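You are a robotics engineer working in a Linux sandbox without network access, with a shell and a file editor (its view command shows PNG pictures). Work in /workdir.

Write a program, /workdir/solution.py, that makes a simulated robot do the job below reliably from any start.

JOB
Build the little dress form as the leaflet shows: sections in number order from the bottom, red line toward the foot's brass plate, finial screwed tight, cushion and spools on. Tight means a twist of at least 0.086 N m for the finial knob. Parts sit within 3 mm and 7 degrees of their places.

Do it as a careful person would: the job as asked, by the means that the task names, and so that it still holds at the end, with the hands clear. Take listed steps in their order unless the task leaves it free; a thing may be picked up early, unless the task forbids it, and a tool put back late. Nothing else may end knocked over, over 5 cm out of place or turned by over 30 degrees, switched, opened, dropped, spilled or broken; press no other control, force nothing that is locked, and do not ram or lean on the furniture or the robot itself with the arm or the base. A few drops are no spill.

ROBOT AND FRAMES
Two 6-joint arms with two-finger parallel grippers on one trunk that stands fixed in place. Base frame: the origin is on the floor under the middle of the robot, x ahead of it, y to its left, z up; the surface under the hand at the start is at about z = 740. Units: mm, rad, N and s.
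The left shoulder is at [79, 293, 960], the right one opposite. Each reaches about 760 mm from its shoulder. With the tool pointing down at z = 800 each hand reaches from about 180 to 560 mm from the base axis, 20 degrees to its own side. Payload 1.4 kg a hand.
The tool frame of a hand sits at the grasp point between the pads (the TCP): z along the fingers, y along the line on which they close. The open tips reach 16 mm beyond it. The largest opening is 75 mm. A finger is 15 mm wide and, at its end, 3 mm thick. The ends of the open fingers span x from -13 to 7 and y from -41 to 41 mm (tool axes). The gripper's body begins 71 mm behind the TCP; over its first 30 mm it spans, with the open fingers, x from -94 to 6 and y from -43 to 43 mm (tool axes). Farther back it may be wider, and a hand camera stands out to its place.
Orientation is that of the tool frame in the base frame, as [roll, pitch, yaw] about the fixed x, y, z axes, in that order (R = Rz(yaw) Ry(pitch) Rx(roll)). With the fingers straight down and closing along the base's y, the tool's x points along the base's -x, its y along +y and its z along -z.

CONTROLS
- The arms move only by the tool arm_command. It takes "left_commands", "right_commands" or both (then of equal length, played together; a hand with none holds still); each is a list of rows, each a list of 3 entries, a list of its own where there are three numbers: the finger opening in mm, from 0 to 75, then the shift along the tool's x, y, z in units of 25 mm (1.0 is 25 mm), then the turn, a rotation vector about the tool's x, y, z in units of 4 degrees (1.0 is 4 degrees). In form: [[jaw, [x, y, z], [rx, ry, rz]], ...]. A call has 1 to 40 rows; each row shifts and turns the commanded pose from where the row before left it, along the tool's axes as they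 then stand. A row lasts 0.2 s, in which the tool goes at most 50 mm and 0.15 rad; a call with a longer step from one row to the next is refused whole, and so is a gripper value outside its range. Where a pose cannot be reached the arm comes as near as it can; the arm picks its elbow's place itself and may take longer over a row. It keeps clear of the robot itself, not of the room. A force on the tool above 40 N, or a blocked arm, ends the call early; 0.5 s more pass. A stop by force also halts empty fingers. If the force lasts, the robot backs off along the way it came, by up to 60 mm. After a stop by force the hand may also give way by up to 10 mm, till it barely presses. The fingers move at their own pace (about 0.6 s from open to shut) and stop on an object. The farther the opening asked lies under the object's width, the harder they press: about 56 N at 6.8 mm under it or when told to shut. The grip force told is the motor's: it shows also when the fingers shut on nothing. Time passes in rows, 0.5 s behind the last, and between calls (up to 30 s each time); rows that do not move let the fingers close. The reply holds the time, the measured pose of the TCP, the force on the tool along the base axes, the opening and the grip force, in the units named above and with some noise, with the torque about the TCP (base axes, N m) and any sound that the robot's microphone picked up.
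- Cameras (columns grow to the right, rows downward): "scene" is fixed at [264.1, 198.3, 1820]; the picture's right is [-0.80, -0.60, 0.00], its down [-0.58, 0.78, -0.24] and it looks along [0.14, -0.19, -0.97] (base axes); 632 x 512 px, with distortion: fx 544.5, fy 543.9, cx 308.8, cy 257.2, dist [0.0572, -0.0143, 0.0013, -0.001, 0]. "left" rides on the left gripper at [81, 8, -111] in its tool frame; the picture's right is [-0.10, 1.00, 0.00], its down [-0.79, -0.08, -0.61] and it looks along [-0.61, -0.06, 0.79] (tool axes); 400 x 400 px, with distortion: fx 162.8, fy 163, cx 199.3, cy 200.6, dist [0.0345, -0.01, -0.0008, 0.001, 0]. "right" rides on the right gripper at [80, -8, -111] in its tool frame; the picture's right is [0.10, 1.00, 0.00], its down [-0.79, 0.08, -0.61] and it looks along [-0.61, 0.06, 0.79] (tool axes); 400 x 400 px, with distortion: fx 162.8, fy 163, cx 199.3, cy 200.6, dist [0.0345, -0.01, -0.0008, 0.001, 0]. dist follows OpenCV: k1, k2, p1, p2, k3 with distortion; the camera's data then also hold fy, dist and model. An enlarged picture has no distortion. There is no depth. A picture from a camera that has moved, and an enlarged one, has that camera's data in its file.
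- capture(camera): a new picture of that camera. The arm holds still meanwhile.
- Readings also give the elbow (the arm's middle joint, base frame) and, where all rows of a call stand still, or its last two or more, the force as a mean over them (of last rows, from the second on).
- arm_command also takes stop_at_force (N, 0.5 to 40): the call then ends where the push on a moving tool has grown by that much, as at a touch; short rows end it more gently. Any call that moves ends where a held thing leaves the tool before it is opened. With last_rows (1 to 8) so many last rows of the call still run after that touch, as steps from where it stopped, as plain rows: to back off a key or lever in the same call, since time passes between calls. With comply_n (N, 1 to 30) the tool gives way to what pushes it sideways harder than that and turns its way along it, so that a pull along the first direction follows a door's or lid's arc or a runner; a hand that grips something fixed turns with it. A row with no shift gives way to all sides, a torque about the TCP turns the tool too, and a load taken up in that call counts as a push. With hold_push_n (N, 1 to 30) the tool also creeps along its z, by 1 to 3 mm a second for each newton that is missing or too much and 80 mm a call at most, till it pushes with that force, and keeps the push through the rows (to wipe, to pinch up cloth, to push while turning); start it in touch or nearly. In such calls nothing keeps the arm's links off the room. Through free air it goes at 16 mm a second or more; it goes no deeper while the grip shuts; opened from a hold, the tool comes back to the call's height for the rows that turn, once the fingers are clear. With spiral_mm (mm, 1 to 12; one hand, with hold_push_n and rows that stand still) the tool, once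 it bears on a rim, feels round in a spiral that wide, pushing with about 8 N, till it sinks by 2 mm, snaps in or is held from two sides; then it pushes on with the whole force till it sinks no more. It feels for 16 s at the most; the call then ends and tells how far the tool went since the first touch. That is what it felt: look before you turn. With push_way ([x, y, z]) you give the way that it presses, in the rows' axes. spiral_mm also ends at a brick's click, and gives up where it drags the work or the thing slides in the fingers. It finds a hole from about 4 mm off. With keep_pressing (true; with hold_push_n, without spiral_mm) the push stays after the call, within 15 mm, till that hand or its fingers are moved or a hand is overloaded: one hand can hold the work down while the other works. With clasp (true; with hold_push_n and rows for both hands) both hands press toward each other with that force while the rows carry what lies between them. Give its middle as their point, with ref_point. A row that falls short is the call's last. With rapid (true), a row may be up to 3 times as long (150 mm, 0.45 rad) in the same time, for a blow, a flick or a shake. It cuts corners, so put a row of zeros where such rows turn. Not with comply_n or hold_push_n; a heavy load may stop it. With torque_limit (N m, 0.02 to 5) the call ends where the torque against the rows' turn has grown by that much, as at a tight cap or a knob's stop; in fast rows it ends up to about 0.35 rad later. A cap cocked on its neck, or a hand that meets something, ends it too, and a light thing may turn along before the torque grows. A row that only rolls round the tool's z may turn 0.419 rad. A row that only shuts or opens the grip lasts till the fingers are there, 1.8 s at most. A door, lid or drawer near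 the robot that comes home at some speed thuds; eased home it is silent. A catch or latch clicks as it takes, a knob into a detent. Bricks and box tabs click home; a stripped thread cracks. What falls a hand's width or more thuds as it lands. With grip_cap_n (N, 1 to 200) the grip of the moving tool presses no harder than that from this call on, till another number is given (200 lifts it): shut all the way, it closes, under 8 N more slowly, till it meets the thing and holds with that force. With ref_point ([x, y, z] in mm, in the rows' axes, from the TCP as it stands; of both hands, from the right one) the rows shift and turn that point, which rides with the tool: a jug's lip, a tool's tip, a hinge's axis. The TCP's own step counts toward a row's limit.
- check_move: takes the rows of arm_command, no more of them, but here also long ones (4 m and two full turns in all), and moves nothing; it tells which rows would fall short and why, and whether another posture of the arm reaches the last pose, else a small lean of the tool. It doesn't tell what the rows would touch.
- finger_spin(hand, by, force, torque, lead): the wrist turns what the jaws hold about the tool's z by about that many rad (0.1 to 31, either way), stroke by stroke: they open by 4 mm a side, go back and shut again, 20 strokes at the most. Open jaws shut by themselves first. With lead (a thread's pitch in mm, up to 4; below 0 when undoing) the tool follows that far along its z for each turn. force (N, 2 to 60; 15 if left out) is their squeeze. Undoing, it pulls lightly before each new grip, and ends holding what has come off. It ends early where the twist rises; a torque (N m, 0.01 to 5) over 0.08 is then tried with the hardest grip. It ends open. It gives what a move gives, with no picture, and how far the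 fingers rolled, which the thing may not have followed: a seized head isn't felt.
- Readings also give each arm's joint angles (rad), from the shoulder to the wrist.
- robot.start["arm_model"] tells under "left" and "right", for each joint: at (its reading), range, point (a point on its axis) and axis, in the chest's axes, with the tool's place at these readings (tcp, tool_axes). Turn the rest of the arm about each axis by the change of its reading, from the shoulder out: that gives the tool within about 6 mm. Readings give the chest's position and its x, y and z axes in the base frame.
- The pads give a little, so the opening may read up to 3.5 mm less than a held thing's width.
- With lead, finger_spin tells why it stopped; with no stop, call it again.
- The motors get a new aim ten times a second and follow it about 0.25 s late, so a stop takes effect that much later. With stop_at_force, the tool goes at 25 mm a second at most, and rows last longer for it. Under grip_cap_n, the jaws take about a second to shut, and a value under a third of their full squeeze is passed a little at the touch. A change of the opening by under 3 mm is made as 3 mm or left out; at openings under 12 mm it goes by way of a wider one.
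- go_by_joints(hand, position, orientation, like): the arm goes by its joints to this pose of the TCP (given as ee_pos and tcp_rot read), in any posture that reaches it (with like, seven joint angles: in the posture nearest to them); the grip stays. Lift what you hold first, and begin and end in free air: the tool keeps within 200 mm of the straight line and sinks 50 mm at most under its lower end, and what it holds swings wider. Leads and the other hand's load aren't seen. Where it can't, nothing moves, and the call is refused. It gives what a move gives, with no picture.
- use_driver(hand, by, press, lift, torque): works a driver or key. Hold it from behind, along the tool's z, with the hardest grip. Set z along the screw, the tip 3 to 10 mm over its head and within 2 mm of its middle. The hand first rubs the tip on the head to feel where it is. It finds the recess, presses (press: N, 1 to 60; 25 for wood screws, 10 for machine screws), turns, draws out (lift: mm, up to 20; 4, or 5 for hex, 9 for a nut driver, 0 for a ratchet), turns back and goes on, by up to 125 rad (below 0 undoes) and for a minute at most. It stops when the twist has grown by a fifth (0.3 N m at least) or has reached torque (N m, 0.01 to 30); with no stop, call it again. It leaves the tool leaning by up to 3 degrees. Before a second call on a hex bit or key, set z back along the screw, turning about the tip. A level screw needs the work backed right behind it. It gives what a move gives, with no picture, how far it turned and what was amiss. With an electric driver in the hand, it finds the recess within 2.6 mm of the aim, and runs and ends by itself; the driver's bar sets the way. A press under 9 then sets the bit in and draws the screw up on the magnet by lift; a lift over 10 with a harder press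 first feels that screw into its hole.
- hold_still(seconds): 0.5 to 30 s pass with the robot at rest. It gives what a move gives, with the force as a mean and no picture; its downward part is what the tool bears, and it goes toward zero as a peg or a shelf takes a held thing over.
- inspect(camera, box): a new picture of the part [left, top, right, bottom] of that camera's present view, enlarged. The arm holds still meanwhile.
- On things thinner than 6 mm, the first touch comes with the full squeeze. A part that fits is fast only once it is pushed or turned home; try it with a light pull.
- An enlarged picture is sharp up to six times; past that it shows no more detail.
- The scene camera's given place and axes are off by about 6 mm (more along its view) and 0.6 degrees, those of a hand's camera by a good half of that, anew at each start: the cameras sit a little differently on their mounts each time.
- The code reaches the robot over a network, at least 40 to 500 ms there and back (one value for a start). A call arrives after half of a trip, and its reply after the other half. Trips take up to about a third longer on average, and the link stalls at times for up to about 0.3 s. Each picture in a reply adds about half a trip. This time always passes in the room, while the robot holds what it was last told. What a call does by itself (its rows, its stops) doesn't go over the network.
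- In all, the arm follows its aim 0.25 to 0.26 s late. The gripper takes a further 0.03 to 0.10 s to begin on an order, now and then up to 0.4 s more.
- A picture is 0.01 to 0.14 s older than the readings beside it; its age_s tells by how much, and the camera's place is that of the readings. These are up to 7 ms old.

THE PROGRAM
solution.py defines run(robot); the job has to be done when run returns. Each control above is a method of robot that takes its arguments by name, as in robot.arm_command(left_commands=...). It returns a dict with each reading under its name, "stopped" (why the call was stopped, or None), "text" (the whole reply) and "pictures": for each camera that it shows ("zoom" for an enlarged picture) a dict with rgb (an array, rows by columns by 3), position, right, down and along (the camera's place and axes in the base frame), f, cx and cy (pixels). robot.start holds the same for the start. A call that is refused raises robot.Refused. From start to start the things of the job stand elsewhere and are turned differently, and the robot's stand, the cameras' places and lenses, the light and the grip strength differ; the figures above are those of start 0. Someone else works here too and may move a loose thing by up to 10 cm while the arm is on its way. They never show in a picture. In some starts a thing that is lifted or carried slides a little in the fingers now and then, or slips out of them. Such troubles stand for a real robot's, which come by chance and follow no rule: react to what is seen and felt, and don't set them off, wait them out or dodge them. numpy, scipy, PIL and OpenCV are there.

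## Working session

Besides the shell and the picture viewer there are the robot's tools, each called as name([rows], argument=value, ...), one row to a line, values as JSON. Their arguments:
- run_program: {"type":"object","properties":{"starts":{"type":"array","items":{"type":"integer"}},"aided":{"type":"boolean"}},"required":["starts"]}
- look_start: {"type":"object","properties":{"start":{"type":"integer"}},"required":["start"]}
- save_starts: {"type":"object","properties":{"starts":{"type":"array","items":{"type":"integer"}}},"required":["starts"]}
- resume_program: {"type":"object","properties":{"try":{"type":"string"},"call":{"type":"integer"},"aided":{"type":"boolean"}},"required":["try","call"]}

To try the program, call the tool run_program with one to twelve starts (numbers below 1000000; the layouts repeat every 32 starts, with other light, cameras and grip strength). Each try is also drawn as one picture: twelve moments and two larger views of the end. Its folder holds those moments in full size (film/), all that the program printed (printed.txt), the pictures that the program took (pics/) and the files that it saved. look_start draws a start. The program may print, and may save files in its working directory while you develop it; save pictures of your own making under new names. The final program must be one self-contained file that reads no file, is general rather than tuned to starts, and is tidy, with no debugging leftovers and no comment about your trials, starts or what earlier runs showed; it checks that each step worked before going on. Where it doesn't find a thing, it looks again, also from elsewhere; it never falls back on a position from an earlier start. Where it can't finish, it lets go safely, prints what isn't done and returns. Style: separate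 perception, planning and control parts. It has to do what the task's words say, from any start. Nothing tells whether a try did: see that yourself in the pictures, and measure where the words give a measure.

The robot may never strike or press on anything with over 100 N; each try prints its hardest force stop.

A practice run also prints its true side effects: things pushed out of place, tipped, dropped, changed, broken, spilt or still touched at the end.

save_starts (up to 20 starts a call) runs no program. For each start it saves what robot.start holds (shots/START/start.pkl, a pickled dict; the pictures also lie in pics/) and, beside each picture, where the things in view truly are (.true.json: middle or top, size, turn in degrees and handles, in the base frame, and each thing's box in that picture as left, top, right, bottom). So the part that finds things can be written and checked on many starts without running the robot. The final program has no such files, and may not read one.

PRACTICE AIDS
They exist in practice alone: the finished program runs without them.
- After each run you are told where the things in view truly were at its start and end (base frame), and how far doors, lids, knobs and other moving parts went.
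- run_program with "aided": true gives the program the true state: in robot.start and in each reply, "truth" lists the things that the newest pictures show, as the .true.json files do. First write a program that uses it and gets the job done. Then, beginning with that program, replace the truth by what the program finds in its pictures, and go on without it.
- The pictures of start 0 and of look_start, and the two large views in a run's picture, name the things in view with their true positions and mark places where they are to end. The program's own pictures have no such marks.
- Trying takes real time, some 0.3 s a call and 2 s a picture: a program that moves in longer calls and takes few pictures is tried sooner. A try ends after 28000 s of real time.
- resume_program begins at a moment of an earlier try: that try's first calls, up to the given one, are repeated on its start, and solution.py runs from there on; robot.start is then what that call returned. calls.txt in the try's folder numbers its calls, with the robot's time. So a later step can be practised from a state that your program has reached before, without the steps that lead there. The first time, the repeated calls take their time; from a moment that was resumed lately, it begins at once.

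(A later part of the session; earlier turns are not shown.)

```bash
cd /workdir; cat src/e_eyes.py src/j_job.py
```

```text
from d_belief import *

# ======================================================================================================
# Perception: looking through a wrist camera
# ======================================================================================================

CELL = 2.5
MAP_X, MAP_Y = np.arange(100, 950, CELL), np.arange(-800, 800, CELL)
MAP_POINTS = np.stack(np.meshgrid(MAP_X, MAP_Y, [TABLE], indexing="ij"), -1)[:, :, 0]


def note(*words):
    pass


class Eye:
    """Takes the pictures of one wrist camera and turns them into beliefs."""

    def __init__(self, robot, belief, arm):
        self.robot, self.belief, self.arm, self.side = robot, belief, arm, arm.side
        self.wide = View.of(robot.start["pictures"][self.side])
        self.felts, self.tried, self.records = [], [], []

    def develop(self, picture):
        self.arm.read_camera(pose(np.array([picture["right"], picture["down"], picture["along"]]).T,
                                  picture["position"]))
        return View.of(picture)

    def glance(self):
        self.arm.steady()
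        self.wide = self.develop(self.robot.capture(camera=self.side)["pictures"][self.side])
        return self.wide

    def pixels(self, points):
        """Where points of the room show in the whole picture."""
        return self.wide.project(carry(inv(self.belief.camera(self.side)), points))

    def zoom(self, points, border):
        """An enlarged picture of the points with a border (mm) round them."""
        self.arm.steady()
        pixels = np.clip(self.pixels(points), 0, 400)
        distance = norm(np.mean(points, 0) - self.belief.camera(self.side)[:3, 3])
        middle = (pixels.min(0) + pixels.max(0)) / 2
        half = np.clip(np.ptp(pixels, axis=0).max() / 2 + border * self.wide.focal[0] / distance, 34, 199)
        u, v = np.clip(middle, half, 400 - half)
        box = [int(u - half), int(v - half), int(u + half), int(v + half)]
        return self.develop(self.robot.inspect(camera=self.side, box=box)["pictures"]["zoom"])

    def hand_solids(self, gap=None):
        T = inv(self.belief.mount(self.side))
        return [(shape, T) for shape in PALM + finger_shapes(round(self.arm.gap if gap is None else gap))]

    def part_solids(self, *left_out):
        T = inv(self.belief.camera(self.side))
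        return [(SHAPES[name], T @ self.belief.where(name)) for name in self.belief.poses if name not in left_out]

    @property
    def felt(self):
        return np.median(self.felts, 0)

    def learn_felt(self, view):
        """The felt's colour is the commonest one in the middle of the table."""
        points = MAP_POINTS[(abs(MAP_POINTS[..., 0] - 430) < 180) & (abs(MAP_POINTS[..., 1]) < 480)][::7]
        pixels = self.pixels(points)
        u, v = pixels[view.holds(pixels) & (pixels[:, 1] < 175)].astype(int).T
        if len(u) > 300:
            self.felts.append(np.median(colour_features(view.image[v, u]), 0))

    def check_fingers(self):
        """Finds the open fingers in the picture, which tells how the camera sits on the hand."""
        view = self.zoom(carry(self.belief.hand(self.side), OPEN_FINGERS.vertices[OPEN_FINGERS.vertices[:, 2] > -25]), 3)
        seen, slopes = self.belief.expect(self.side, None)
        doubt, palm = self.belief.doubt(slopes), [(shape, seen) for shape in PALM]
        slack = float(np.clip(3 * math.sqrt(doubt[0, 0]), 2, 7))
        sighting = Sighting(view, OPEN_FINGERS, seen, doubt, palm, False, slack)
        ok = sighting.quality > 0.45 and self.belief.absorb(self.side, None, sighting)
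        note("fingers", self.side, sighting, ok)
        return ok

    def before_felt(self, name):
        """Whether the camera has the felt close behind a part."""
        middle = carry(self.belief.where(name), SHAPES[name].middle)
        ray = middle - self.belief.camera(self.side)[:3, 3]
        return (middle[2] - TABLE) * norm(ray) < -130 * ray[2] and not self.belief.on_foot(name)

    def measure(self, view, name, least=0.5, moved=np.zeros(6)):
        """Refines the pose of a part, which may have moved by a spread; tells whether it showed within that."""
        before = self.belief.covariance.copy()
        self.belief.loosen(name, moved)
        shape, (seen, slopes) = SHAPES[name], self.belief.expect(self.side, name)
        on_felt = self.before_felt(name)
        least *= 0.7 if name == "foot" else 1.0
        doubt, starts = self.belief.doubt(slopes), [seen]
        turn = (name not in ROUND) * math.sqrt(doubt[5, 5])
        spread = math.sqrt(np.trace(doubt[:3, :3]) + (np.trace(doubt[3:5, 3:5]) + turn ** 2) * shape.radius ** 2)
        if spread > (4 if on_felt else 8):
            starts.append(Colouring(view, self.felt, self.hand_solids()).climb(shape, seen, 2 * doubt)[0])
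        if turn > 0.05 and not on_felt:
            starts += [seen @ pose(rz(sign * 1.5 * turn)) for sign in (1, -1)]
        others, slack = self.hand_solids() + self.part_solids(name), min(1.5 + 1.5 * spread, 6)
        sighting = max((Sighting(view, shape, seen, doubt, others, on_felt, slack, start) for start in starts),
                       key=lambda sighting: sighting.quality)
        ok = sighting.quality > least and sighting.support > 10 and self.belief.absorb(self.side, name, sighting)
        note("measure", name, sighting, ok, spread)
        if not ok:
            self.belief.covariance = before
        return ok

    def in_sight(self, name):
        """The share of a part that the whole picture shows past the hand."""
        points = carry(self.belief.expect(self.side, name)[0], SHAPES[name].patches[::4])
        shown = self.wide.holds(self.wide.project(points), 3) & (points[:, 2] > 30)
        rays = points / np.maximum(points[:, 2:], 1)
        return np.mean(shown & (cast(rays, self.hand_solids())[0] > points[:, 2]))

    def table_masks(self, view, camera, height, hand, parts, fringe=0):
        """Which map cells, lifted to a height, show in a picture, which show felt, and which a known part.

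        Things count as wider by a fringe of pixels.
        """
        points = carry(inv(camera), MAP_POINTS + UP * height)
        pixels = view.project(points)
        bare = felt_share(colour_features(cv2.GaussianBlur(view.image, (0, 0), 0.7)) - self.felt)
        layers = [view.silhouette(hand, 4 + fringe), ndimage.minimum_filter(bare, 2 * fringe + 1),
                  view.silhouette(parts, 2 + fringe)]
        layers = sample(np.dstack(layers).astype(np.float32), pixels)
        steep = camera[2, 3] - TABLE > 0.5 * norm(points, axis=2)
        shown = view.holds(pixels, 2) & (points[..., 2] > 30) & (layers[..., 0] < 0.5) & steep
        return shown, shown & (layers[..., 1] > 0.5), shown & (layers[..., 2] > 0.5)

    def strangers(self, view):
        """Places and half widths of things on the felt that no known part explains, nearest first."""
        camera = self.belief.camera(self.side)
        shown, bare, known = self.table_masks(view, camera, 10, self.hand_solids(), self.part_solids())
        depth = cv2.distanceTransform((shown & ~bare & ~known).astype(np.uint8), cv2.DIST_L2, 5) * CELL
        depth = cv2.GaussianBlur(depth, (0, 0), 1.5)

        def share(mask, reach):
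            return cv2.blur(mask.astype(np.float32), (int(2 * reach / CELL),) * 2)

        peaks = (depth == ndimage.maximum_filter(depth, 15)) & (depth > 6.5) & (depth < 80)
        peaks &= (share(shown, 38) > 0.97) & (share(bare | known, 110) > 0.35 * share(shown, 110))
        peaks &= (abs(MAP_POINTS[..., 0] - 510) < 320) & (abs(MAP_POINTS[..., 1]) < 660)
        found = zip(MAP_POINTS[peaks] + UP * 10, depth[peaks])
        return sorted(found, key=lambda item: norm(item[0] - camera[:3, 3]))

    def candidates(self, colouring, spot):
        """For each kind of part, the best rated place that covers a spot: upright, and fallen if it has been lost."""
        camera, rated = self.belief.camera(self.side), []
        lost = self.belief.lost
        for name, rest in [(name, rest) for name in SHAPES for rest in [np.eye(4)] + FALLS[name] * (name in lost)]:
            shape, ray = SHAPES[name], spot - camera[:3, 3]
            base = spot + ray / ray[2] * (TABLE + carry(rest, shape.centre)[2] - spot[2])
            plain = (name in ROUND or name == "pole") and abs(rest[2, 2]) > 0.99
            yaws = [0.0] if plain else np.arange(6) * math.pi / 6
            steps = np.linspace(-0.28, 0.28, 9) * shape.size
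            poses = np.array([standing(base[0], base[1], yaw) for yaw in yaws]).repeat(81, 0)
            poses[:, :2, 3] += np.tile(list(itertools.product(steps, steps)), (len(yaws), 1))
            poses = inv(camera) @ poses @ rest
            start = poses[colouring.rate(shape, poses).argmax()]
            spread = adjoint(inv(rest)) * ([0.04 * shape.size] * 2 + [0, 0, 0, 0.2 * (not plain)])
            seen, rating = colouring.climb(shape, start, spread @ spread.T, 60, 3)
            turns = [0, 0.52, 1.05] if plain and name == "pole" else [0] if plain else [0, math.pi]
            rated.append((rating, name, [camera @ seen @ inv(rest) @ pose(rz(turn)) @ rest for turn in turns]))
        return sorted(rated, key=lambda item: -item[0])

    def identify(self, spot, half_width):
        """Looks closely at a spot; gives the name and the sighting of the part that fits there best."""
        reach = 105 if half_width > 36 else 66 if half_width > 16 else 55
        view = self.zoom(spot + reach * np.array([[1, 0, 0], [-1, 0, 0], [0, 1, 0], [0, -1, 0]]), 0)
        others = self.hand_solids() + self.part_solids()
        rated = self.candidates(Colouring(view, self.felt, others), spot)
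        camera, fits = self.belief.camera(self.side), []
        for rating, name, poses in rated[:8 if self.belief.lost else 5]:
            if rating <= max(0.55 * rated[0][0], 0):
                break
            for T in poses:
                trial = copy.deepcopy(self.belief)
                trial.put(name, T, on_table(20, 0.3))
                seen, slopes = trial.expect(self.side, name)
                sighting = Sighting(view, SHAPES[name], seen, trial.doubt(slopes), others, True, 5.0)
                fits.append((sighting.quality + 0.2 * sighting.marked, name, sighting, rating / rated[0][0]))
        fits.sort(key=lambda fit: -fit[0])
        note("identify", spot, half_width, fits)
        return fits[0][1:3] if fits else (None, None)

    def adopt(self, name, sighting):
        """Takes a newly seen part into the belief, resting on the table."""
        camera = self.belief.camera(self.side)
        T = camera @ sighting.pose
        rest = SHAPES[name].resting(T[:3, :3] if lean(T) > 0.5 else rz(heading(T)))
        ray = T[:3, 3] - camera[:3, 3]
        rest[:3, 3] = camera[:3, 3] + ray * (TABLE + rest[2, 3] - camera[2, 3]) / ray[2]
        self.belief.put(name, rest, on_table(30, 0.3))
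        if not self.belief.absorb(self.side, name, sighting):
            self.belief.forget(name)
        return name in self.belief.poses

    def confirm(self, name, spread):
        """Looks for a part where it is believed to be, and then farther and farther round there."""
        view = self.zoom(carry(self.belief.where(name), SHAPES[name].vertices), 16)
        return any(self.measure(view, name, least, spread * scale)
                   for scale, least in ((1, 0.5), (3, 0.55), (7, 0.6)))

    def vacated(self, view, name):
        """The share of a part's believed place that shows bare felt."""
        points = carry(self.belief.expect(self.side, name)[0], SHAPES[name].patches)
        colours = sample(view.image, view.project(points)[None])
        return felt_share(colour_features(colours) - self.felt).mean()

    def sweep(self, fixed=()):
        """Takes a whole picture, checks the parts in it that aren't fixed, and names the things that are new."""
        view = self.glance()
        self.learn_felt(view)
        self.records.append((view, self.arm.q, self.belief.pushed[self.side], self.arm.gap))
        for name in sorted(self.belief.poses, key=lambda name: -SHAPES[name].size):
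            if name in fixed or name in self.belief.holder or self.in_sight(name) < (0.6 if name == "foot" else 0.9):
                continue
            if not self.measure(view, name) and self.vacated(view, name) > 0.25:
                if not self.confirm(name, on_table(2.5, 0.07)):
                    note("GONE", name)
                    self.belief.forget(name)
        seen_here = []
        while wanted := set(SHAPES) - set(self.belief.poses) - set(fixed):
            spots = [(spot, width) for spot, width in self.strangers(view)
                     if all(norm(spot - other) > 25 for other in seen_here)
                     and sum(norm(spot - other) < 30 for other in self.tried) < 2]
            if not spots:
                break
            seen_here.append(spots[0][0])
            name, sighting = self.identify(*spots[0])
            least = 0.5 if name in ("cushion", "foot") else 0.6
            if not (name in wanted and sighting.quality > least and self.adopt(name, sighting)):
                self.tried.append(spots[0][0])


def chart_table(eyes, belief):
    """From the whole pictures so far: the mask of the table top, and points on all things that aren't parts."""
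    levels = [4, 14, 26, 42, 62, 90, 130, 180, 250]
    clear = np.zeros((len(levels), *MAP_POINTS.shape[:2]), bool)
    foreign = np.zeros(MAP_POINTS.shape[:2], bool)
    watched = foreign.copy()
    for eye in eyes:
        for view, q, pushed, gap in eye.records:
            camera, hand = belief.hand(eye.side, q, pushed) @ belief.mount(eye.side), eye.hand_solids(gap)
            parts = [(SHAPES[name], inv(camera) @ T) for name, T in belief.poses.items()]
            for level, height in enumerate(levels[:-1]):
                shown, bare, known = eye.table_masks(view, camera, height, hand, parts, 3)
                clear[level] |= bare
                if level == 0:
                    foreign |= shown & ~bare & ~known
                    watched |= shown
    clear[-1] = True
    labels = ndimage.label(ndimage.binary_opening(clear[0], iterations=2))[0]
    felt = labels == np.bincount(labels[labels > 0]).argmax()
    top = cv2.fillConvexPoly(np.zeros(felt.shape, np.uint8), cv2.convexHull(cv2.findNonZero(felt.astype(np.uint8))), 1) > 0
    taken = np.zeros(felt.shape, np.uint8)
    for name, T in belief.poses.items():
        cells = (carry(T, SHAPES[name].vertices)[:, 1::-1] - [MAP_Y[0], MAP_X[0]]) / CELL
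        cv2.fillConvexPoly(taken, cv2.convexHull(np.round(cells).astype(np.int32)), 1)
    blocked = (foreign | ~watched) & ~clear[0] & ~ndimage.binary_dilation(taken, iterations=6)
    blocked = ndimage.binary_opening(blocked & (ndimage.binary_erosion(top, iterations=4) | (MAP_POINTS[..., 0] > 480)))
    heights = np.array(levels)[clear.argmax(0)] * blocked
    points = []
    for height in range(4, 250, 8):
        solid = heights > height
        rim = solid & ~(ndimage.binary_erosion(solid, border_value=1) & (heights > height + 8))
        points.append(MAP_POINTS[rim][::2 if height < 60 else 5] + UP * height)
    return top & ~blocked, np.vstack(points)
from i_building import *

# ======================================================================================================
# The job
# ======================================================================================================

MOST_TRIES = 8


class Job(Building):
    """Decides from the state of the work what comes next, and tries again after a setback."""

    def __init__(self, robot):
        super().__init__(robot)
        self.handy, self.tight, self.straight = set(), False, False
        self.tries, self.moves = collections.Counter(), collections.defaultdict(list)

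    def plan(self, name, way, ghosts=(), away_from=None):
        return self.planner.plan(name, way, ghosts, self.moves[name], away_from)

    def begin(self, move):
        """Should the move fail, its grasp is less likely to be chosen again."""
        self.moves[move.name].append(move)
        self.approach(move)

    def shift_part(self, move):
        self.begin(move)
        if move.way == "slide":
            self.slide(move)
        else:
            self.pick(move)
            self.set_down(move.side, move.target)
        self.moves[move.name].clear()

    def stage(self, name):
        """Stands a part on a handier spot of the table, or else moves a neighbour that hems it in."""
        for part in [name] + [other for other in self.planner.neighbours(name) if other not in self.built]:
            moves = [self.plan(part, way, away_from=None if part == name else name) for way in ("lift", "slide")]
            if any(moves):
                return self.shift_part(min(filter(None, moves), key=lambda move: move.cost))
        raise Setback(f"no hand can take the {name}")

    def place_foot(self, name):
        """Stands the foot where both hands reach the top of the form, with its plate toward the robot if that works."""
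        move = self.plan(name, "fit")
        if move is None:
            return self.stage(name)
        self.shift_part(move)
        if math.sin(heading(move.target)) < 0 or self.tries["place_foot", name] > 1:
            self.built.append(name)

    def make_handy(self, name):
        """Sees to it that a part can be taken for building once the form has grown to its place."""
        if self.tries["make_handy", name] > 3 or self.plan(name, "fit", ORDER[1:ORDER.index(name)]):
            self.handy.add(name)
        else:
            self.stage(name)

    def add(self, name):
        move = self.plan(name, "fit")
        if move is None:
            return self.stage(name)
        self.begin(move)
        if not (self.belief.on_foot(name) and self.seated(move.side, name)):
            self.pick(move)
            self.fit(move)
        self.built.append(name)

    def find(self, name):
        """A bare foot that has been moved is stood on its site again."""
        if self.built == [name]:
            self.built.clear()
        self.search()

    def fasten(self, name):
        self.tighten()
        self.tight = True

    def finish(self, name):
        offsets = self.review(self.straighten())
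        turns = [abs(offset[5]) for part, offset in offsets.items() if part in SECTIONS + ["hem board", "shoulder"]]
        if len(turns) < 5 or ndimage.median_filter(turns, 3, mode="mirror").max() > 0.08:
            raise Setback("the form isn't seen to be straight")
        self.straight = True

    def next_step(self):
        """The next thing to do and the part that it is about, or None when all is done."""
        left = [name for name in ORDER if name not in self.built]
        missing = [name for name in ORDER if name not in self.belief.poses]
        if missing:
            return self.find, missing[0]
        fallen = [name for name in left if self.belief.fallen(name)]
        if fallen:
            return self.stage, fallen[0]
        if "foot" in left:
            blocking = [name for name in left[1:] if self.planner.in_the_way(name)]
            return (self.stage, blocking[0]) if blocking else (self.place_foot, "foot")
        self.planner.site = self.belief.where("foot").copy()
        awkward = [name for name in left if name not in self.handy]
        if awkward:
            return self.make_handy, min(awkward, key=lambda name: self.belief.where(name)[0, 3])
        if left:
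            return self.add, left[0]
        if not self.tight:
            return self.fasten, "finial"
        return None if self.straight else (self.finish, "finial")

    def attempt(self, action, *arguments):
        try:
            action(*arguments)
        except (Setback, ValueError, LookupError) as setback:
            print("Setback:", setback)
            note("SETBACK", str(setback) if isinstance(setback, Setback) else "CRASH " + __import__("traceback").format_exc())
            return False
        return True

    def work(self):
        while step := self.next_step():
            key = step[0].__name__, step[1]
            self.tries[key] += 1
            note("=====", *key)
            if self.tries[key] > MOST_TRIES:
                break
            if not self.attempt(*step) and not any(self.attempt(self.recover) for _ in range(4)):
                break
        if self.busy and self.load(self.busy):
            self.attempt(self.unload, self.busy)

    def report(self):
        left = [name for name in ORDER if name not in self.built]
        undone = (f"not on the form: {', '.join(left)}" if left else "the finial isn't tight" if not self.tight
                  else None if self.straight else "the form isn't seen to be straight")
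        print(f"Not finished: {undone}." if undone else "The dress form is built and its finial is tight.")


def run(robot):
    job = Job(robot)
    if job.attempt(job.survey):
        job.work()
        job.attempt(job.park)
    job.report()
```

```bash
cd /workdir; cat src/f_planning.py
```

```text
from e_eyes import *

# ======================================================================================================
# Planning
# ======================================================================================================

# Each part in the leaflet's order: its place on the foot, and how far above that it starts to engage.
PLACES = {"foot": (shift(0, 0, 0), 0.0), "blue spool": (shift(-PIN, 0, 12), 34.4), "cushion": (shift(0, 0, 12), 20.0),
          "yellow spool": (shift(PIN, 0, 12), 34.4), "pole": (shift(0, 0, 14), 18.0),
          "hem board": (shift(0, 0, 94), 12.7),
          **{name: (shift(0, 0, 112 + SECTION * i), PEG) for i, name in enumerate(SECTIONS + ["shoulder"])},
          "neck": (shift(0, 0, 280), 25.8), "finial": (shift(0, 0, 298), 7.8)}
ORDER = list(PLACES)
TILTS = (0.1, 0.25, 0.38, 0.48, 0.58, 0.68, 0.76, 0.82, 0.87, 0.92, 0.97, 1.02, 1.05, 1.08, 1.13, 1.18, 1.23, 1.3)
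AZIMUTHS = np.arange(24) * math.tau / 24
HOVER = 45.0
# The middle of a wrist camera's housing, and how far that stands out sideways and downward.
CAMERA_BODY, CAMERA_RADIUS, CAMERA_DEPTH = (0, 0, -6), 21.0, 17.0

Hold = collections.namedtuple("Hold", "height cost azimuths x roll", defaults=(AZIMUTHS, 0.0, 0.0))
Grasp = collections.namedtuple("Grasp", "hand width opening cost")
Move = collections.namedtuple("Move", "name way side grasp target cost")
Strokes = collections.namedtuple("Strokes", "side grasp first last")


def holds_of(name, firm):
    """Where a part can be pinched. The first hold is the firm one; those with a roll reach the farthest."""
    lengthwise, square_on, base = [0, math.pi], np.arange(4) * math.pi / 2, SHAPES[name].height - PEG
    pegs = [Hold(base + height, cost - r / 2, x=x, roll=roll)
            for x, r in PEGS for height, cost, roll in ((1.2, 5, 0), (2.2, 8, 0.3))]
    spool = [Hold(12, 0), Hold(18, 0.5), Hold(24, 1.5), Hold(27, 4)]
    holds = {
        "foot": [Hold(14.5, 0, square_on)],
        "pole": [Hold(82.2, 1, square_on), Hold(58, 0)],
        "blue spool": spool, "yellow spool": spool,
        "cushion": [Hold(3, 0), Hold(7, 1.5)],
        "neck": [Hold(3, 0), Hold(7, 0.5), Hold(11, 1.5)],
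        "finial": [Hold(2.8, 0), Hold(14, 0.5), Hold(18, 5, roll=0.55)],
        "hem board": [Hold(4, 0, lengthwise), *pegs],
        "shoulder": [Hold(24, 0), Hold(30, 1), Hold(37, 2)],
    }.get(name, [Hold(3, 0, lengthwise), *pegs])
    return holds[:1] if firm else holds


@functools.lru_cache(None)
def grasps_of(name, side, firm):
    """Hand poses in the frame of an upright part. Firm ones are good for building with, and for lifting the foot."""
    grasps, skin = [], SHAPES[name].skin
    for height, cost, azimuths, x, roll in holds_of(name, firm):
        within = skin[(skin[:, 2] > height - 0.5) & (skin[:, 2] < height + 16)]
        if x or name == "foot":
            within = within[norm(within[:, :2] - [x, 0], axis=1) < 15]
        if name == "foot":
            within = np.pad(square(10), ((0, 0), (0, 1)))
        tilts = TILTS[:4] if firm and name == "foot" else TILTS[-8:] if roll else TILTS
        for azimuth in azimuths:
            across = (within - [x, 0, 0]) @ rz(azimuth)[:, 1]
            width, middle = np.ptp(across), (across.min() + across.max()) / 2
            shorts = [0.0] if firm or width < 25 or name == "pole" else [0.0, 0.12 * width, 0.22 * width]
            for tilt, short, turn in itertools.product(tilts, shorts, {roll, -roll}):
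                if width < WIDEST - 7 and (not short or tilt > 0.7):
                    past = -0.5 if x and roll else 6 * math.sin(tilt) - 8 * math.cos(tilt) - short
                    edge = [x, 0, height] + rz(azimuth) @ [past, middle, 0]
                    hand = tool(edge, azimuth, tilt) @ pose(rz(turn)) @ shift(-FINGER_FRONT, 0, -TIP)
                    grasps.append(Grasp(hand, width, min(width + (8 if roll else 20), WIDEST),
                                        cost + 20 * short / width + 2 * abs(tilt - 0.4)))
    return [grasp for grasp in grasps if headroom(side, grasp.hand, grasp.opening, low=True) > 3]


def grasps_when_fallen(name, side, T):
    """Hand poses with level fingers, in the frame of a part that lies at a pose. Narrow places are the best."""
    centre, grasps = carry(T, SHAPES[name].centre), []
    points = carry(T, SHAPES[name].skin) - centre
    axis = T[:3, 2] if abs(T[2, 2]) < 0.85 else T[:3, 0]
    shares = (0, -0.2, 0.2) + {"pole": (-0.33, 0.33), "shoulder": (-0.5, 0.5)}.get(name, ())
    for azimuth in math.atan2(axis[1], axis[0]) + AZIMUTHS[::2 if name in ROUND and T[2, 2] < -0.85 else 6]:
        turned = points @ rz(azimuth)
        for x in np.ptp(turned[:, 0]) * np.array(shares):
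            within = turned[abs(turned[:, 0] - x) < 8]
            width, (_, y, z) = np.ptp(within[:, 1]), (within.min(0) + within.max(0)) / 2
            for tilt, height in itertools.product((-0.7, -0.6, -0.45, -0.3, -0.15, 0.1, 0.4, 0.6, 0.75, 0.88), (0, 4)):
                hand = tool(centre + rz(azimuth) @ [x, y, z + height], azimuth, tilt) @ shift(-1, 0, -9)
                if width < WIDEST - 7 and headroom(side, shift(0, 0, -TABLE) @ hand, width + 20, low=True) > 3:
                    cost = abs(x) / 15 + height / 4 + width / 12
                    grasps.append(Grasp(inv(T) @ hand, width, min(width + 20, WIDEST), cost))
    return grasps


def hooks_of_cushion():
    """Poses of a shut hand, rolled on its side, with a fingertip just over the far half of the cushion."""
    ways = itertools.product(AZIMUTHS, (0, 6, -6, 11, -11), (0.9, 1.0, 1.1, 1.2), (1.57, -1.57))
    return [Grasp(tool(rz(azimuth) @ [21, aside, 23.2], azimuth, tilt) @ pose(rz(roll), -UP * TIP),
                  0.0, 0.0, 5 + 3 * tilt + abs(aside) / 8) for azimuth, aside, tilt, roll in ways]


def headroom(side, T, gap, low):
    """How far a hand, at one or many poses, stays above the plane z = 0. With low, the fingertips may touch it."""
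    corners = [(x, y * (gap / 2 + w), z, 1) for x, w, z in ((7, 3, TIP), (-4.5, 3, TIP), (-94, 23, -53), (12, 23, -58))
               for y in (-1, 1)] + [MOUNT[side] @ [*CAMERA_BODY, 1]]
    return (T[..., 2, :] @ np.array(corners).T + ([30 * low] * 4 + [0] * 4 + [-CAMERA_DEPTH])).min(-1)


def box_distance(*beyond):
    """Distance to a box, from how far points lie beyond it along each axis."""
    beyond = np.array(beyond)
    return np.sqrt((np.maximum(beyond, 0) ** 2).sum(0)) + np.minimum(beyond.max(0), 0)


def rod_distance(points, a, b, radius):
    share = np.clip((points - a) @ (b - a) / ((b - a) @ (b - a)), 0, 1)
    return norm(points - a - share[:, None] * (b - a), axis=1) - radius


def finger_distance(points, gap):
    """Distance from points in the tool's frame to the fingers."""
    x, y, z = points.T
    levels, *faces = np.array(FINGER).T
    back, inner, outer = (np.interp(z, levels, face) for face in faces)
    y = abs(y) - gap / 2
    return box_distance(np.maximum(x - FINGER_FRONT, 0.74 * (back - x)), np.maximum(inner - y, y - outer),
                        np.maximum(z - TIP, levels[0] - z))


def body_distance(points, side, gap):
    """Distance from points in the tool's frame to the palm, the motor and the camera."""
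    x, y, z = points.T
    palm = box_distance(abs(x + 42) - 52, abs(y) - max(45, gap / 2 + 24), abs(z + 80) - 22)
    motor = rod_distance(points, np.array([-44, 0, -101.0]), -HAND, 36)
    camera = carry(MOUNT[side], CAMERA_BODY)
    stalk = rod_distance(points, np.array([-20, 0, -135.0]), camera, 9)
    return np.min([palm, motor, stalk, norm(points - camera, axis=1) - CAMERA_RADIUS], 0)


def own_body():
    """Points on the bench that the arms stand on, and on their columns."""
    across = np.arange(-520, 520, 9)
    bench = [(163, y, z) for y in across for z in range(760, 857, 9)] + [(x, y, 857) for y in across for x in range(64, 164, 9)]
    return np.vstack([bench] + [np.pad(disc(60), ((0, 0), (0, 1))) + shoulder + UP * z
                                for shoulder in SHOULDER.values() for z in range(-100, 50, 12)])


class Room:
    """The things to keep clear of, as points."""

    def __init__(self, belief, fixtures, things):
        self.belief = belief
        self.points = np.vstack([fixtures] + [carry(T, SHAPES[name].skin) for name, T in things])
        self.tall = self.points[self.points[:, 2] > TABLE + 70][::3]

    def clearance(self, side, q, gap, load=None, low=False):
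        """The least distance from an arm and its load (name, pose in the hand) to anything.

        With low, the fingertips and the load may come down to the table.
        """
        T = self.belief.hand(side, q)
        offsets = self.points - carry(T, [0, 0, -70])
        points = carry(inv(T), self.points[np.einsum("ij,ij->i", offsets, offsets) < 190 ** 2])
        least = [60.0, headroom(side, shift(0, 0, -TABLE) @ T, gap, low)]
        if len(points):
            least += [finger_distance(points, gap).min(), body_distance(points, side, gap).min() - 3]
        if load and not low:
            shape = SHAPES[load[0]]
            least.append(carry(T @ load[1], shape.vertices)[:, 2].min() - TABLE)
            if len(points):
                x, y, z = carry(inv(load[1]), points).T
                a, b, c = np.maximum(shape.high, -shape.low)
                rim = (np.hypot(x / a, y / b) - 1.05) * b
                least.append(box_distance(rim, np.maximum(z - c, -z)).min())
        if len(self.tall):
            _, _, elbow, wrist, knuckle, _ = chain(side, q)[1]
            least += [rod_distance(self.tall, a, b, 48).min() for a, b in ((elbow, wrist), (wrist, knuckle))]
        return min(least)

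    def reaches(self, side, T, gap, rise):
        """The clearance on the way straight down to a tool pose from a height; below zero if out of reach."""
        least = 60.0
        for height in (0, rise, rise / 2):
            q, margin = self.belief.readings_for(side, shift(0, 0, height) @ T)
            if margin < 0.03:
                return -1.0
            least = min(least, self.clearance(side, q, gap, low=True), 4 + 60 * margin)
            if least < 0:
                break
        return least

    def route(self, side, start, goal, gap, load=None):
        """Joint postures that lead from start to goal clear of everything, or None.

        The shortest way through a web of postures is checked leg by leg, and a blocked leg is taken out of the web.
        """
        random = np.random.default_rng(0)
        for wanted, strays in ((24, 0), (12, 20), (5, 40)):
            nodes = [start, goal] + [posture(side, bearing, 250, 1000, 0, 0.3) for bearing in (-0.5, 0.0, 0.5)]
            for end in (start, goal):
                T = forward(side, end)
                inward = (SHOULDER[side] - T[:3, 3]) * [1, 1, 0]
                steps = [inward * pull + UP * rise for pull in (0, 0.15, 0.35) for rise in (0, 35, 90, 160, 250)][1:]
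                steps += list(random.normal(size=(strays, 3)) * 35 + 0.08 * inward + UP * 35)
                nodes += [q for q, margin in (joints(side, shift(*step) @ T) for step in steps) if margin > 0.05]
            room = np.array([self.clearance(side, q, gap, load) for q in nodes])
            marks = np.array([carry(forward(side, q), [(0, 0, 0), (80, 0, -110), (-90, 0, -60)]) for q in nodes])
            lengths = norm(marks[:, None] - marks[None], axis=3).max(2)
            usable = (room > wanted) | (np.arange(len(nodes)) < 2)
            web = (lengths + 15) * np.outer(usable, usable)

            @functools.lru_cache(None)
            def free(a, b):
                shares = np.linspace(0, 1, int(lengths[a, b] / (6 + wanted / 2)) + 3)[1:-1]
                return all(self.clearance(side, nodes[a] + share * (nodes[b] - nodes[a]), gap, load)
                           >= min(wanted, room[a] - 2 + 0.15 * share * lengths[a, b],
                                  room[b] - 2 + 0.15 * (1 - share) * lengths[a, b])
                           for share in shares[np.argsort(abs(shares - 0.5))])

            while (onward := dijkstra(web, indices=1, return_predecessors=True)[1])[0] >= 0:
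                way = [0]
                while way[-1] != 1:
                    way.append(onward[way[-1]])
                blocked = next(((a, b) for a, b in zip(way, way[1:]) if not free(a, b)), None)
                if blocked is None:
                    return [nodes[i] for i in way[1:]]
                web[blocked], web[blocked[::-1]] = 0, 0
        return None


def posture(side, bearing, distance, height, turn, tilt):
    """Joints for a hand at a bearing and distance from its shoulder; the right arm mirrors the left."""
    sign = SIDES[side]
    position = SHOULDER[side] * [1, 1, 0] + rz(sign * bearing) @ [distance, 0, height]
    return joints(side, tool(position, sign * (bearing + turn), tilt))[0]


def crowding(clearance):
    """What it costs to work with little room."""
    return 12 / clearance if clearance > 3 else math.inf


class Planner:
    """Chooses the site for the form, and which hand takes a part how and where to."""

    def __init__(self, belief, top, fixtures):
        self.belief, self.fixtures = belief, np.vstack([fixtures, own_body()])
        self.free = cv2.distanceTransform(top.astype(np.uint8), cv2.DIST_L2, 5) * CELL
        sites = [standing(x, y, -math.pi / 2) for x in (345, 330, 360) for y in (0, -25, 25, -50, 50)]
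        rim = np.pad(oval(100, 70), ((0, 0), (0, 1)))
        self.site = max(sites, key=lambda T: min(self.elbow_room(carry(T, rim)).min(), 20))

    def elbow_room(self, points):
        """How far points of the table are from its edges and from things that aren't parts."""
        cells = np.round((points[..., :2] - [MAP_X[0], MAP_Y[0]]) / CELL).astype(int)
        cells = np.clip(cells, 0, np.array(self.free.shape) - 1)
        return self.free[cells[..., 0], cells[..., 1]]

    def room(self, *left_out, ghosts=()):
        """The room as believed, with ghosts of parts where they are to end."""
        things = [(name, T) for name, T in self.belief.poses.items()
                  if name not in left_out and name not in self.belief.holder]
        return Room(self.belief, self.fixtures, things + [(name, self.site @ PLACES[name][0]) for name in ghosts])

    def in_the_way(self, name):
        """Whether a part lies where the foot is to stand or where the hands work round it."""
        x, y, _ = carry(inv(self.site) @ self.belief.where(name), SHAPES[name].vertices).T
        return np.hypot(x / 112, y / 85).min() < (1.6 if name == "pole" else 1)

    def neighbours(self, name):
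        """The parts that lie near a part or near the hand's way to it, nearest first."""
        now = self.belief.where(name)[:3, 3]
        inward = min(((shoulder - now) * [1, 1, 0] for shoulder in SHOULDER.values()), key=norm)
        gaps = {other: rod_distance(T[None, :3, 3], now, now + inward * 90 / norm(inward), SHAPES[other].radius)[0]
                for other, T in self.belief.poses.items() if other != name}
        return sorted((other for other in gaps if gaps[other] < SHAPES[name].radius + 45), key=gaps.get)

    def places_on_form(self, name):
        """The poses, all alike, in which a part may end."""
        if name == "foot":
            return [(standing(*self.site[:2, 3], -math.pi / 2), 0.0), (standing(*self.site[:2, 3], math.pi / 2), 8.0)]
        turns = 24 if name in ROUND else 4 if name == "pole" else 1
        return [(self.site @ PLACES[name][0] @ pose(rz(math.tau * k / turns)), 0.0) for k in range(turns)]

    def places_inward(self, name, side):
        """Poses nearer to a shoulder to which a part can be slid without meeting anything."""
        shape, now = SHAPES[name], self.belief.where(name)
        inward = (SHOULDER[side] - now[:3, 3]) * [1, 1, 0]
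        others, places = cKDTree(self.room(name).points[:, :2]), []
        for length, swing in itertools.product((90, 60, 35), (0, 0.35, -0.35, 0.7, -0.7)):
            step = rz(swing) @ inward * length / norm(inward)
            swept = np.vstack([carry(now, shape.vertices) + step * share for share in np.linspace(0.2, 1, 9)])
            if norm(inward) > 540 and others.query(swept[:, :2])[0].min() > 10 and self.elbow_room(swept).min() > 5:
                places.append((shift(*step) @ now, abs(swing) + 60 / length))
        return places

    def places_on_table(self, name, side, away_from=None, radius=None):
        """Free spots near a part or at a radius from the shoulder, and turns there, that suit building with it."""
        shape, now = SHAPES[name], self.belief.where(name)
        spots = MAP_POINTS[::8, ::8].reshape(-1, 3)
        away = spots - SHOULDER[side]
        distance, bearing = norm(away[:, :2], axis=1), np.arctan2(away[:, 1], away[:, 0])
        others = self.room(name, ghosts=["foot"]).points
        others = cKDTree(others[others[:, 2] < TABLE + 60, :2])
        space = np.minimum(others.query(spots[:, :2], distance_upper_bound=200)[0], self.elbow_room(spots))
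        space -= shape.size / 2 if lean(now) > 0.5 else shape.radius
        unhandy = abs(distance - radius) / 50 if radius else abs(distance - 380) / 200
        costs = (norm(spots - now[:3, 3], axis=1) / 250 + 45 / np.clip(space, 1, 60) + unhandy
                 + np.maximum(260 - norm(spots - self.site[:3, 3], axis=1), 0) / 25)
        if away_from:
            costs[norm(spots - self.belief.where(away_from)[:3, 3], axis=1) < 230] = math.inf
        costs[(space < 18) | (distance < 230) | (distance > 540) | (abs(bearing) > 0.8)] = math.inf
        building = SIDES[side] * math.pi / 2 + heading(self.site)
        places = []
        for _ in range(10):
            best = costs.argmin()
            if costs[best] == math.inf:
                break
            for turn in np.arange(-9, 9) * math.pi / 9:
                awkward = 0 if name in ROUND or name == "pole" else min(abs(turn) ** 3 / 3, 4)
                places.append((standing(*spots[best, :2], bearing[best] + turn - building), costs[best] + awkward))
            costs[norm(spots - spots[best], axis=1) < 50] = math.inf
        return places

    def places_leaning(self, name, side):
        """Ways to put down a part that isn't upright. Best are those from which it drops onto its underside.

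        Next best is to leave it on its side the other way round: near with its top outward, or far with it inward.
        """
        shape, now, places = SHAPES[name], self.belief.where(name), []
        sense = 1 if now[:2, 2] @ (now[:3, 3] - SHOULDER[side])[:2] < 0 else -1
        spots = [(spot, cost, (spot[:3, 3] - SHOULDER[side])[:2])
                 for radius in (270, 440) for spot, cost in self.places_on_table(name, side, radius=radius)[:36]]
        for azimuth in math.atan2(now[2, 1], now[2, 0]) + AZIMUTHS[::2 if lean(now) > 2.6 else 24]:
            for slant in (0.0, 0.25, 0.5, 0.75, 1.0, 1.15, 1.3, 1.5, 1.75, lean(now)):
                rest = shape.resting(ry(-slant) @ rz(-azimuth))
                end = slant and shape.topples(azimuth, slant + 0.1)
                for spot, cost, outward in spots:
                    awkward = sense * (3 * spot[:2, 0] @ outward / norm(outward) + (norm(outward) - 355) / 50)
                    lying = 20 + 3 * abs(end - 1.4) + 10 * (end > lean(now) - 1) + awkward
                    places.append((spot @ rest, 0.3 * cost + (lying if end else 5 * slant)))
        return places

    def choices(self, name, way, side, away_from):
        """The grasps, and the targets with their costs, for a way of moving a part."""
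        if way == "fit":
            return grasps_of(name, side, True), self.places_on_form(name)
        if self.belief.fallen(name):
            return grasps_when_fallen(name, side, self.belief.where(name)), self.places_leaning(name, side) * (way == "lift")
        if way == "slide":
            grasps = grasps_of(name, side, False) if name == "foot" else hooks_of_cushion() if name == "cushion" else []
            return grasps, self.places_inward(name, side) if grasps else []
        return grasps_of(name, side, False), [] if name == "foot" else self.places_on_table(name, side, away_from)

    def best_end(self, name, side, hand, width, fitting, targets, room, budget):
        """The cheapest of some targets for a part with a hand at a pose in its frame, and its cost."""
        rise = PLACES[name][1] + 14 if fitting and name != "foot" else 25
        ends, best = [], None
        heights = headroom(side, shift(0, 0, -TABLE) @ np.array([target for target, _ in targets]) @ hand, width + 12, True)
        for (target, cost), height in zip(targets, heights):
            if height < 3 or cost > budget or len(ends) > 40:
                continue
            q, margin = joints(side, shift(0, 0, rise) @ target @ hand)
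            if fitting and name == "finial":
                margin = min(margin, joints(side, target @ pose(rz(-1.2), UP * rise) @ hand)[1])
            if margin > 0.02:
                tight = joints(side, shift(0, 0, rise + 25) @ target @ hand)[1] < 0.05
                ends.append((cost + 0.15 * q[5] ** 2 + 0.3 / (margin + 0.1) + 1.5 * tight, target))
        for cost, target in sorted(ends, key=lambda end: end[0])[:12]:
            if cost + 0.2 > budget:
                break
            cost += crowding(room.reaches(side, target @ hand, width + 12, rise))
            if cost < budget:
                best, budget = target, cost
        return best, budget

    def plan(self, name, way, ghosts=(), shunned=(), away_from=None):
        """The best move to "fit" a part, or to "lift" or "slide" it to a handier spot; None if there is none."""
        now, skin = self.belief.where(name), SHAPES[name].skin
        room, best, best_cost = self.room(name, ghosts=ghosts), None, math.inf
        below = [ghost for ghost in ghosts if ORDER.index(ghost) < ORDER.index(name)]
        goal_room = self.room(name, ghosts=below) if way == "fit" else room
        for side in SIDES:
            grasps, targets = self.choices(name, way, side, away_from)
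            targets, options = sorted(targets, key=lambda target: target[1]), []
            for grasp in grasps if targets else []:
                q, margin = joints(side, shift(*(SHOULDER[side] - now[:3, 3]) * [0.02, 0.02, 0]) @ now @ grasp.hand)
                if margin > 0:
                    again = sum(side == other.side and norm(grasp.hand[:3, :3] - other.grasp.hand[:3, :3]) < 0.3
                                for other in shunned)
                    options.append((grasp.cost + 0.15 * q[5] ** 2 + 0.2 / (margin + 0.1) + 2 * again, grasp))
            for cost, grasp in sorted(options, key=lambda option: option[0]):
                if cost + targets[0][1] + 0.6 > best_cost:
                    break
                points = carry(inv(grasp.hand), skin)
                if min(finger_distance(points, grasp.opening).min() - 0.5 + 5 * abs((now @ grasp.hand)[2, 1]),
                       body_distance(points, side, grasp.opening).min() - 5) < 0:
                    continue
                overreach = max(STRETCHED - 0.25 - self.belief.readings_for(side, now @ grasp.hand)[0][2], 0)
                if overreach and way == "fit":
                    continue
                cost += 30 * overreach + crowding(room.reaches(side, now @ grasp.hand, grasp.opening, HOVER))
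                if cost + targets[0][1] < best_cost:
                    target, extra = self.best_end(name, side, grasp.hand, grasp.width, way == "fit", targets,
                                                  goal_room, best_cost - cost)
                    if target is not None:
                        best, best_cost = Move(name, way, side, grasp, target, cost + extra), cost + extra
        note("plan", name, way, best and best.side, best_cost, best and math.acos(-(now @ best.grasp.hand)[2, 2]), best and lean(best.target))
        return best

    def spot_for_load(self, name, side, gap):
        """Where on the table to put a part as it now sits in a hand; None if nowhere."""
        targets = sorted(self.places_on_table(name, side) + self.places_leaning(name, side), key=lambda end: end[1])
        hand = inv(self.belief.poses[name])
        return self.best_end(name, side, hand, gap, False, targets, self.room(), math.inf)[0] if targets else None

    def plan_strokes(self, side):
        """A grasp of the finial on the form, and the azimuths from and to which a hand can turn it."""
        centre = self.belief.where("finial")[:3, 3]
        bearing = math.atan2(*(centre - SHOULDER[side])[1::-1])
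        options = []
        for grasp in grasps_of("finial", side, True):
            if abs(heading(grasp.hand @ pose(DOWN))) < 1e-3:
                poses = {swing: [pose(rz(bearing + sign * swing), centre + UP * rise) @ grasp.hand
                                 for sign in (1, 0, -1) for rise in (-6, 10)] for swing in (0.85, 0.7, 0.55, 0.4)}
                options += [(grasp.cost - 4 * swing, swing, grasp) for swing in poses
                            if all(self.belief.readings_for(side, T)[1] > 0.1 for T in poses[swing])]
        if not options:
            return None
        _, swing, grasp = min(options, key=lambda option: option[0])
        return Strokes(side, grasp, bearing + swing, bearing - swing)
```

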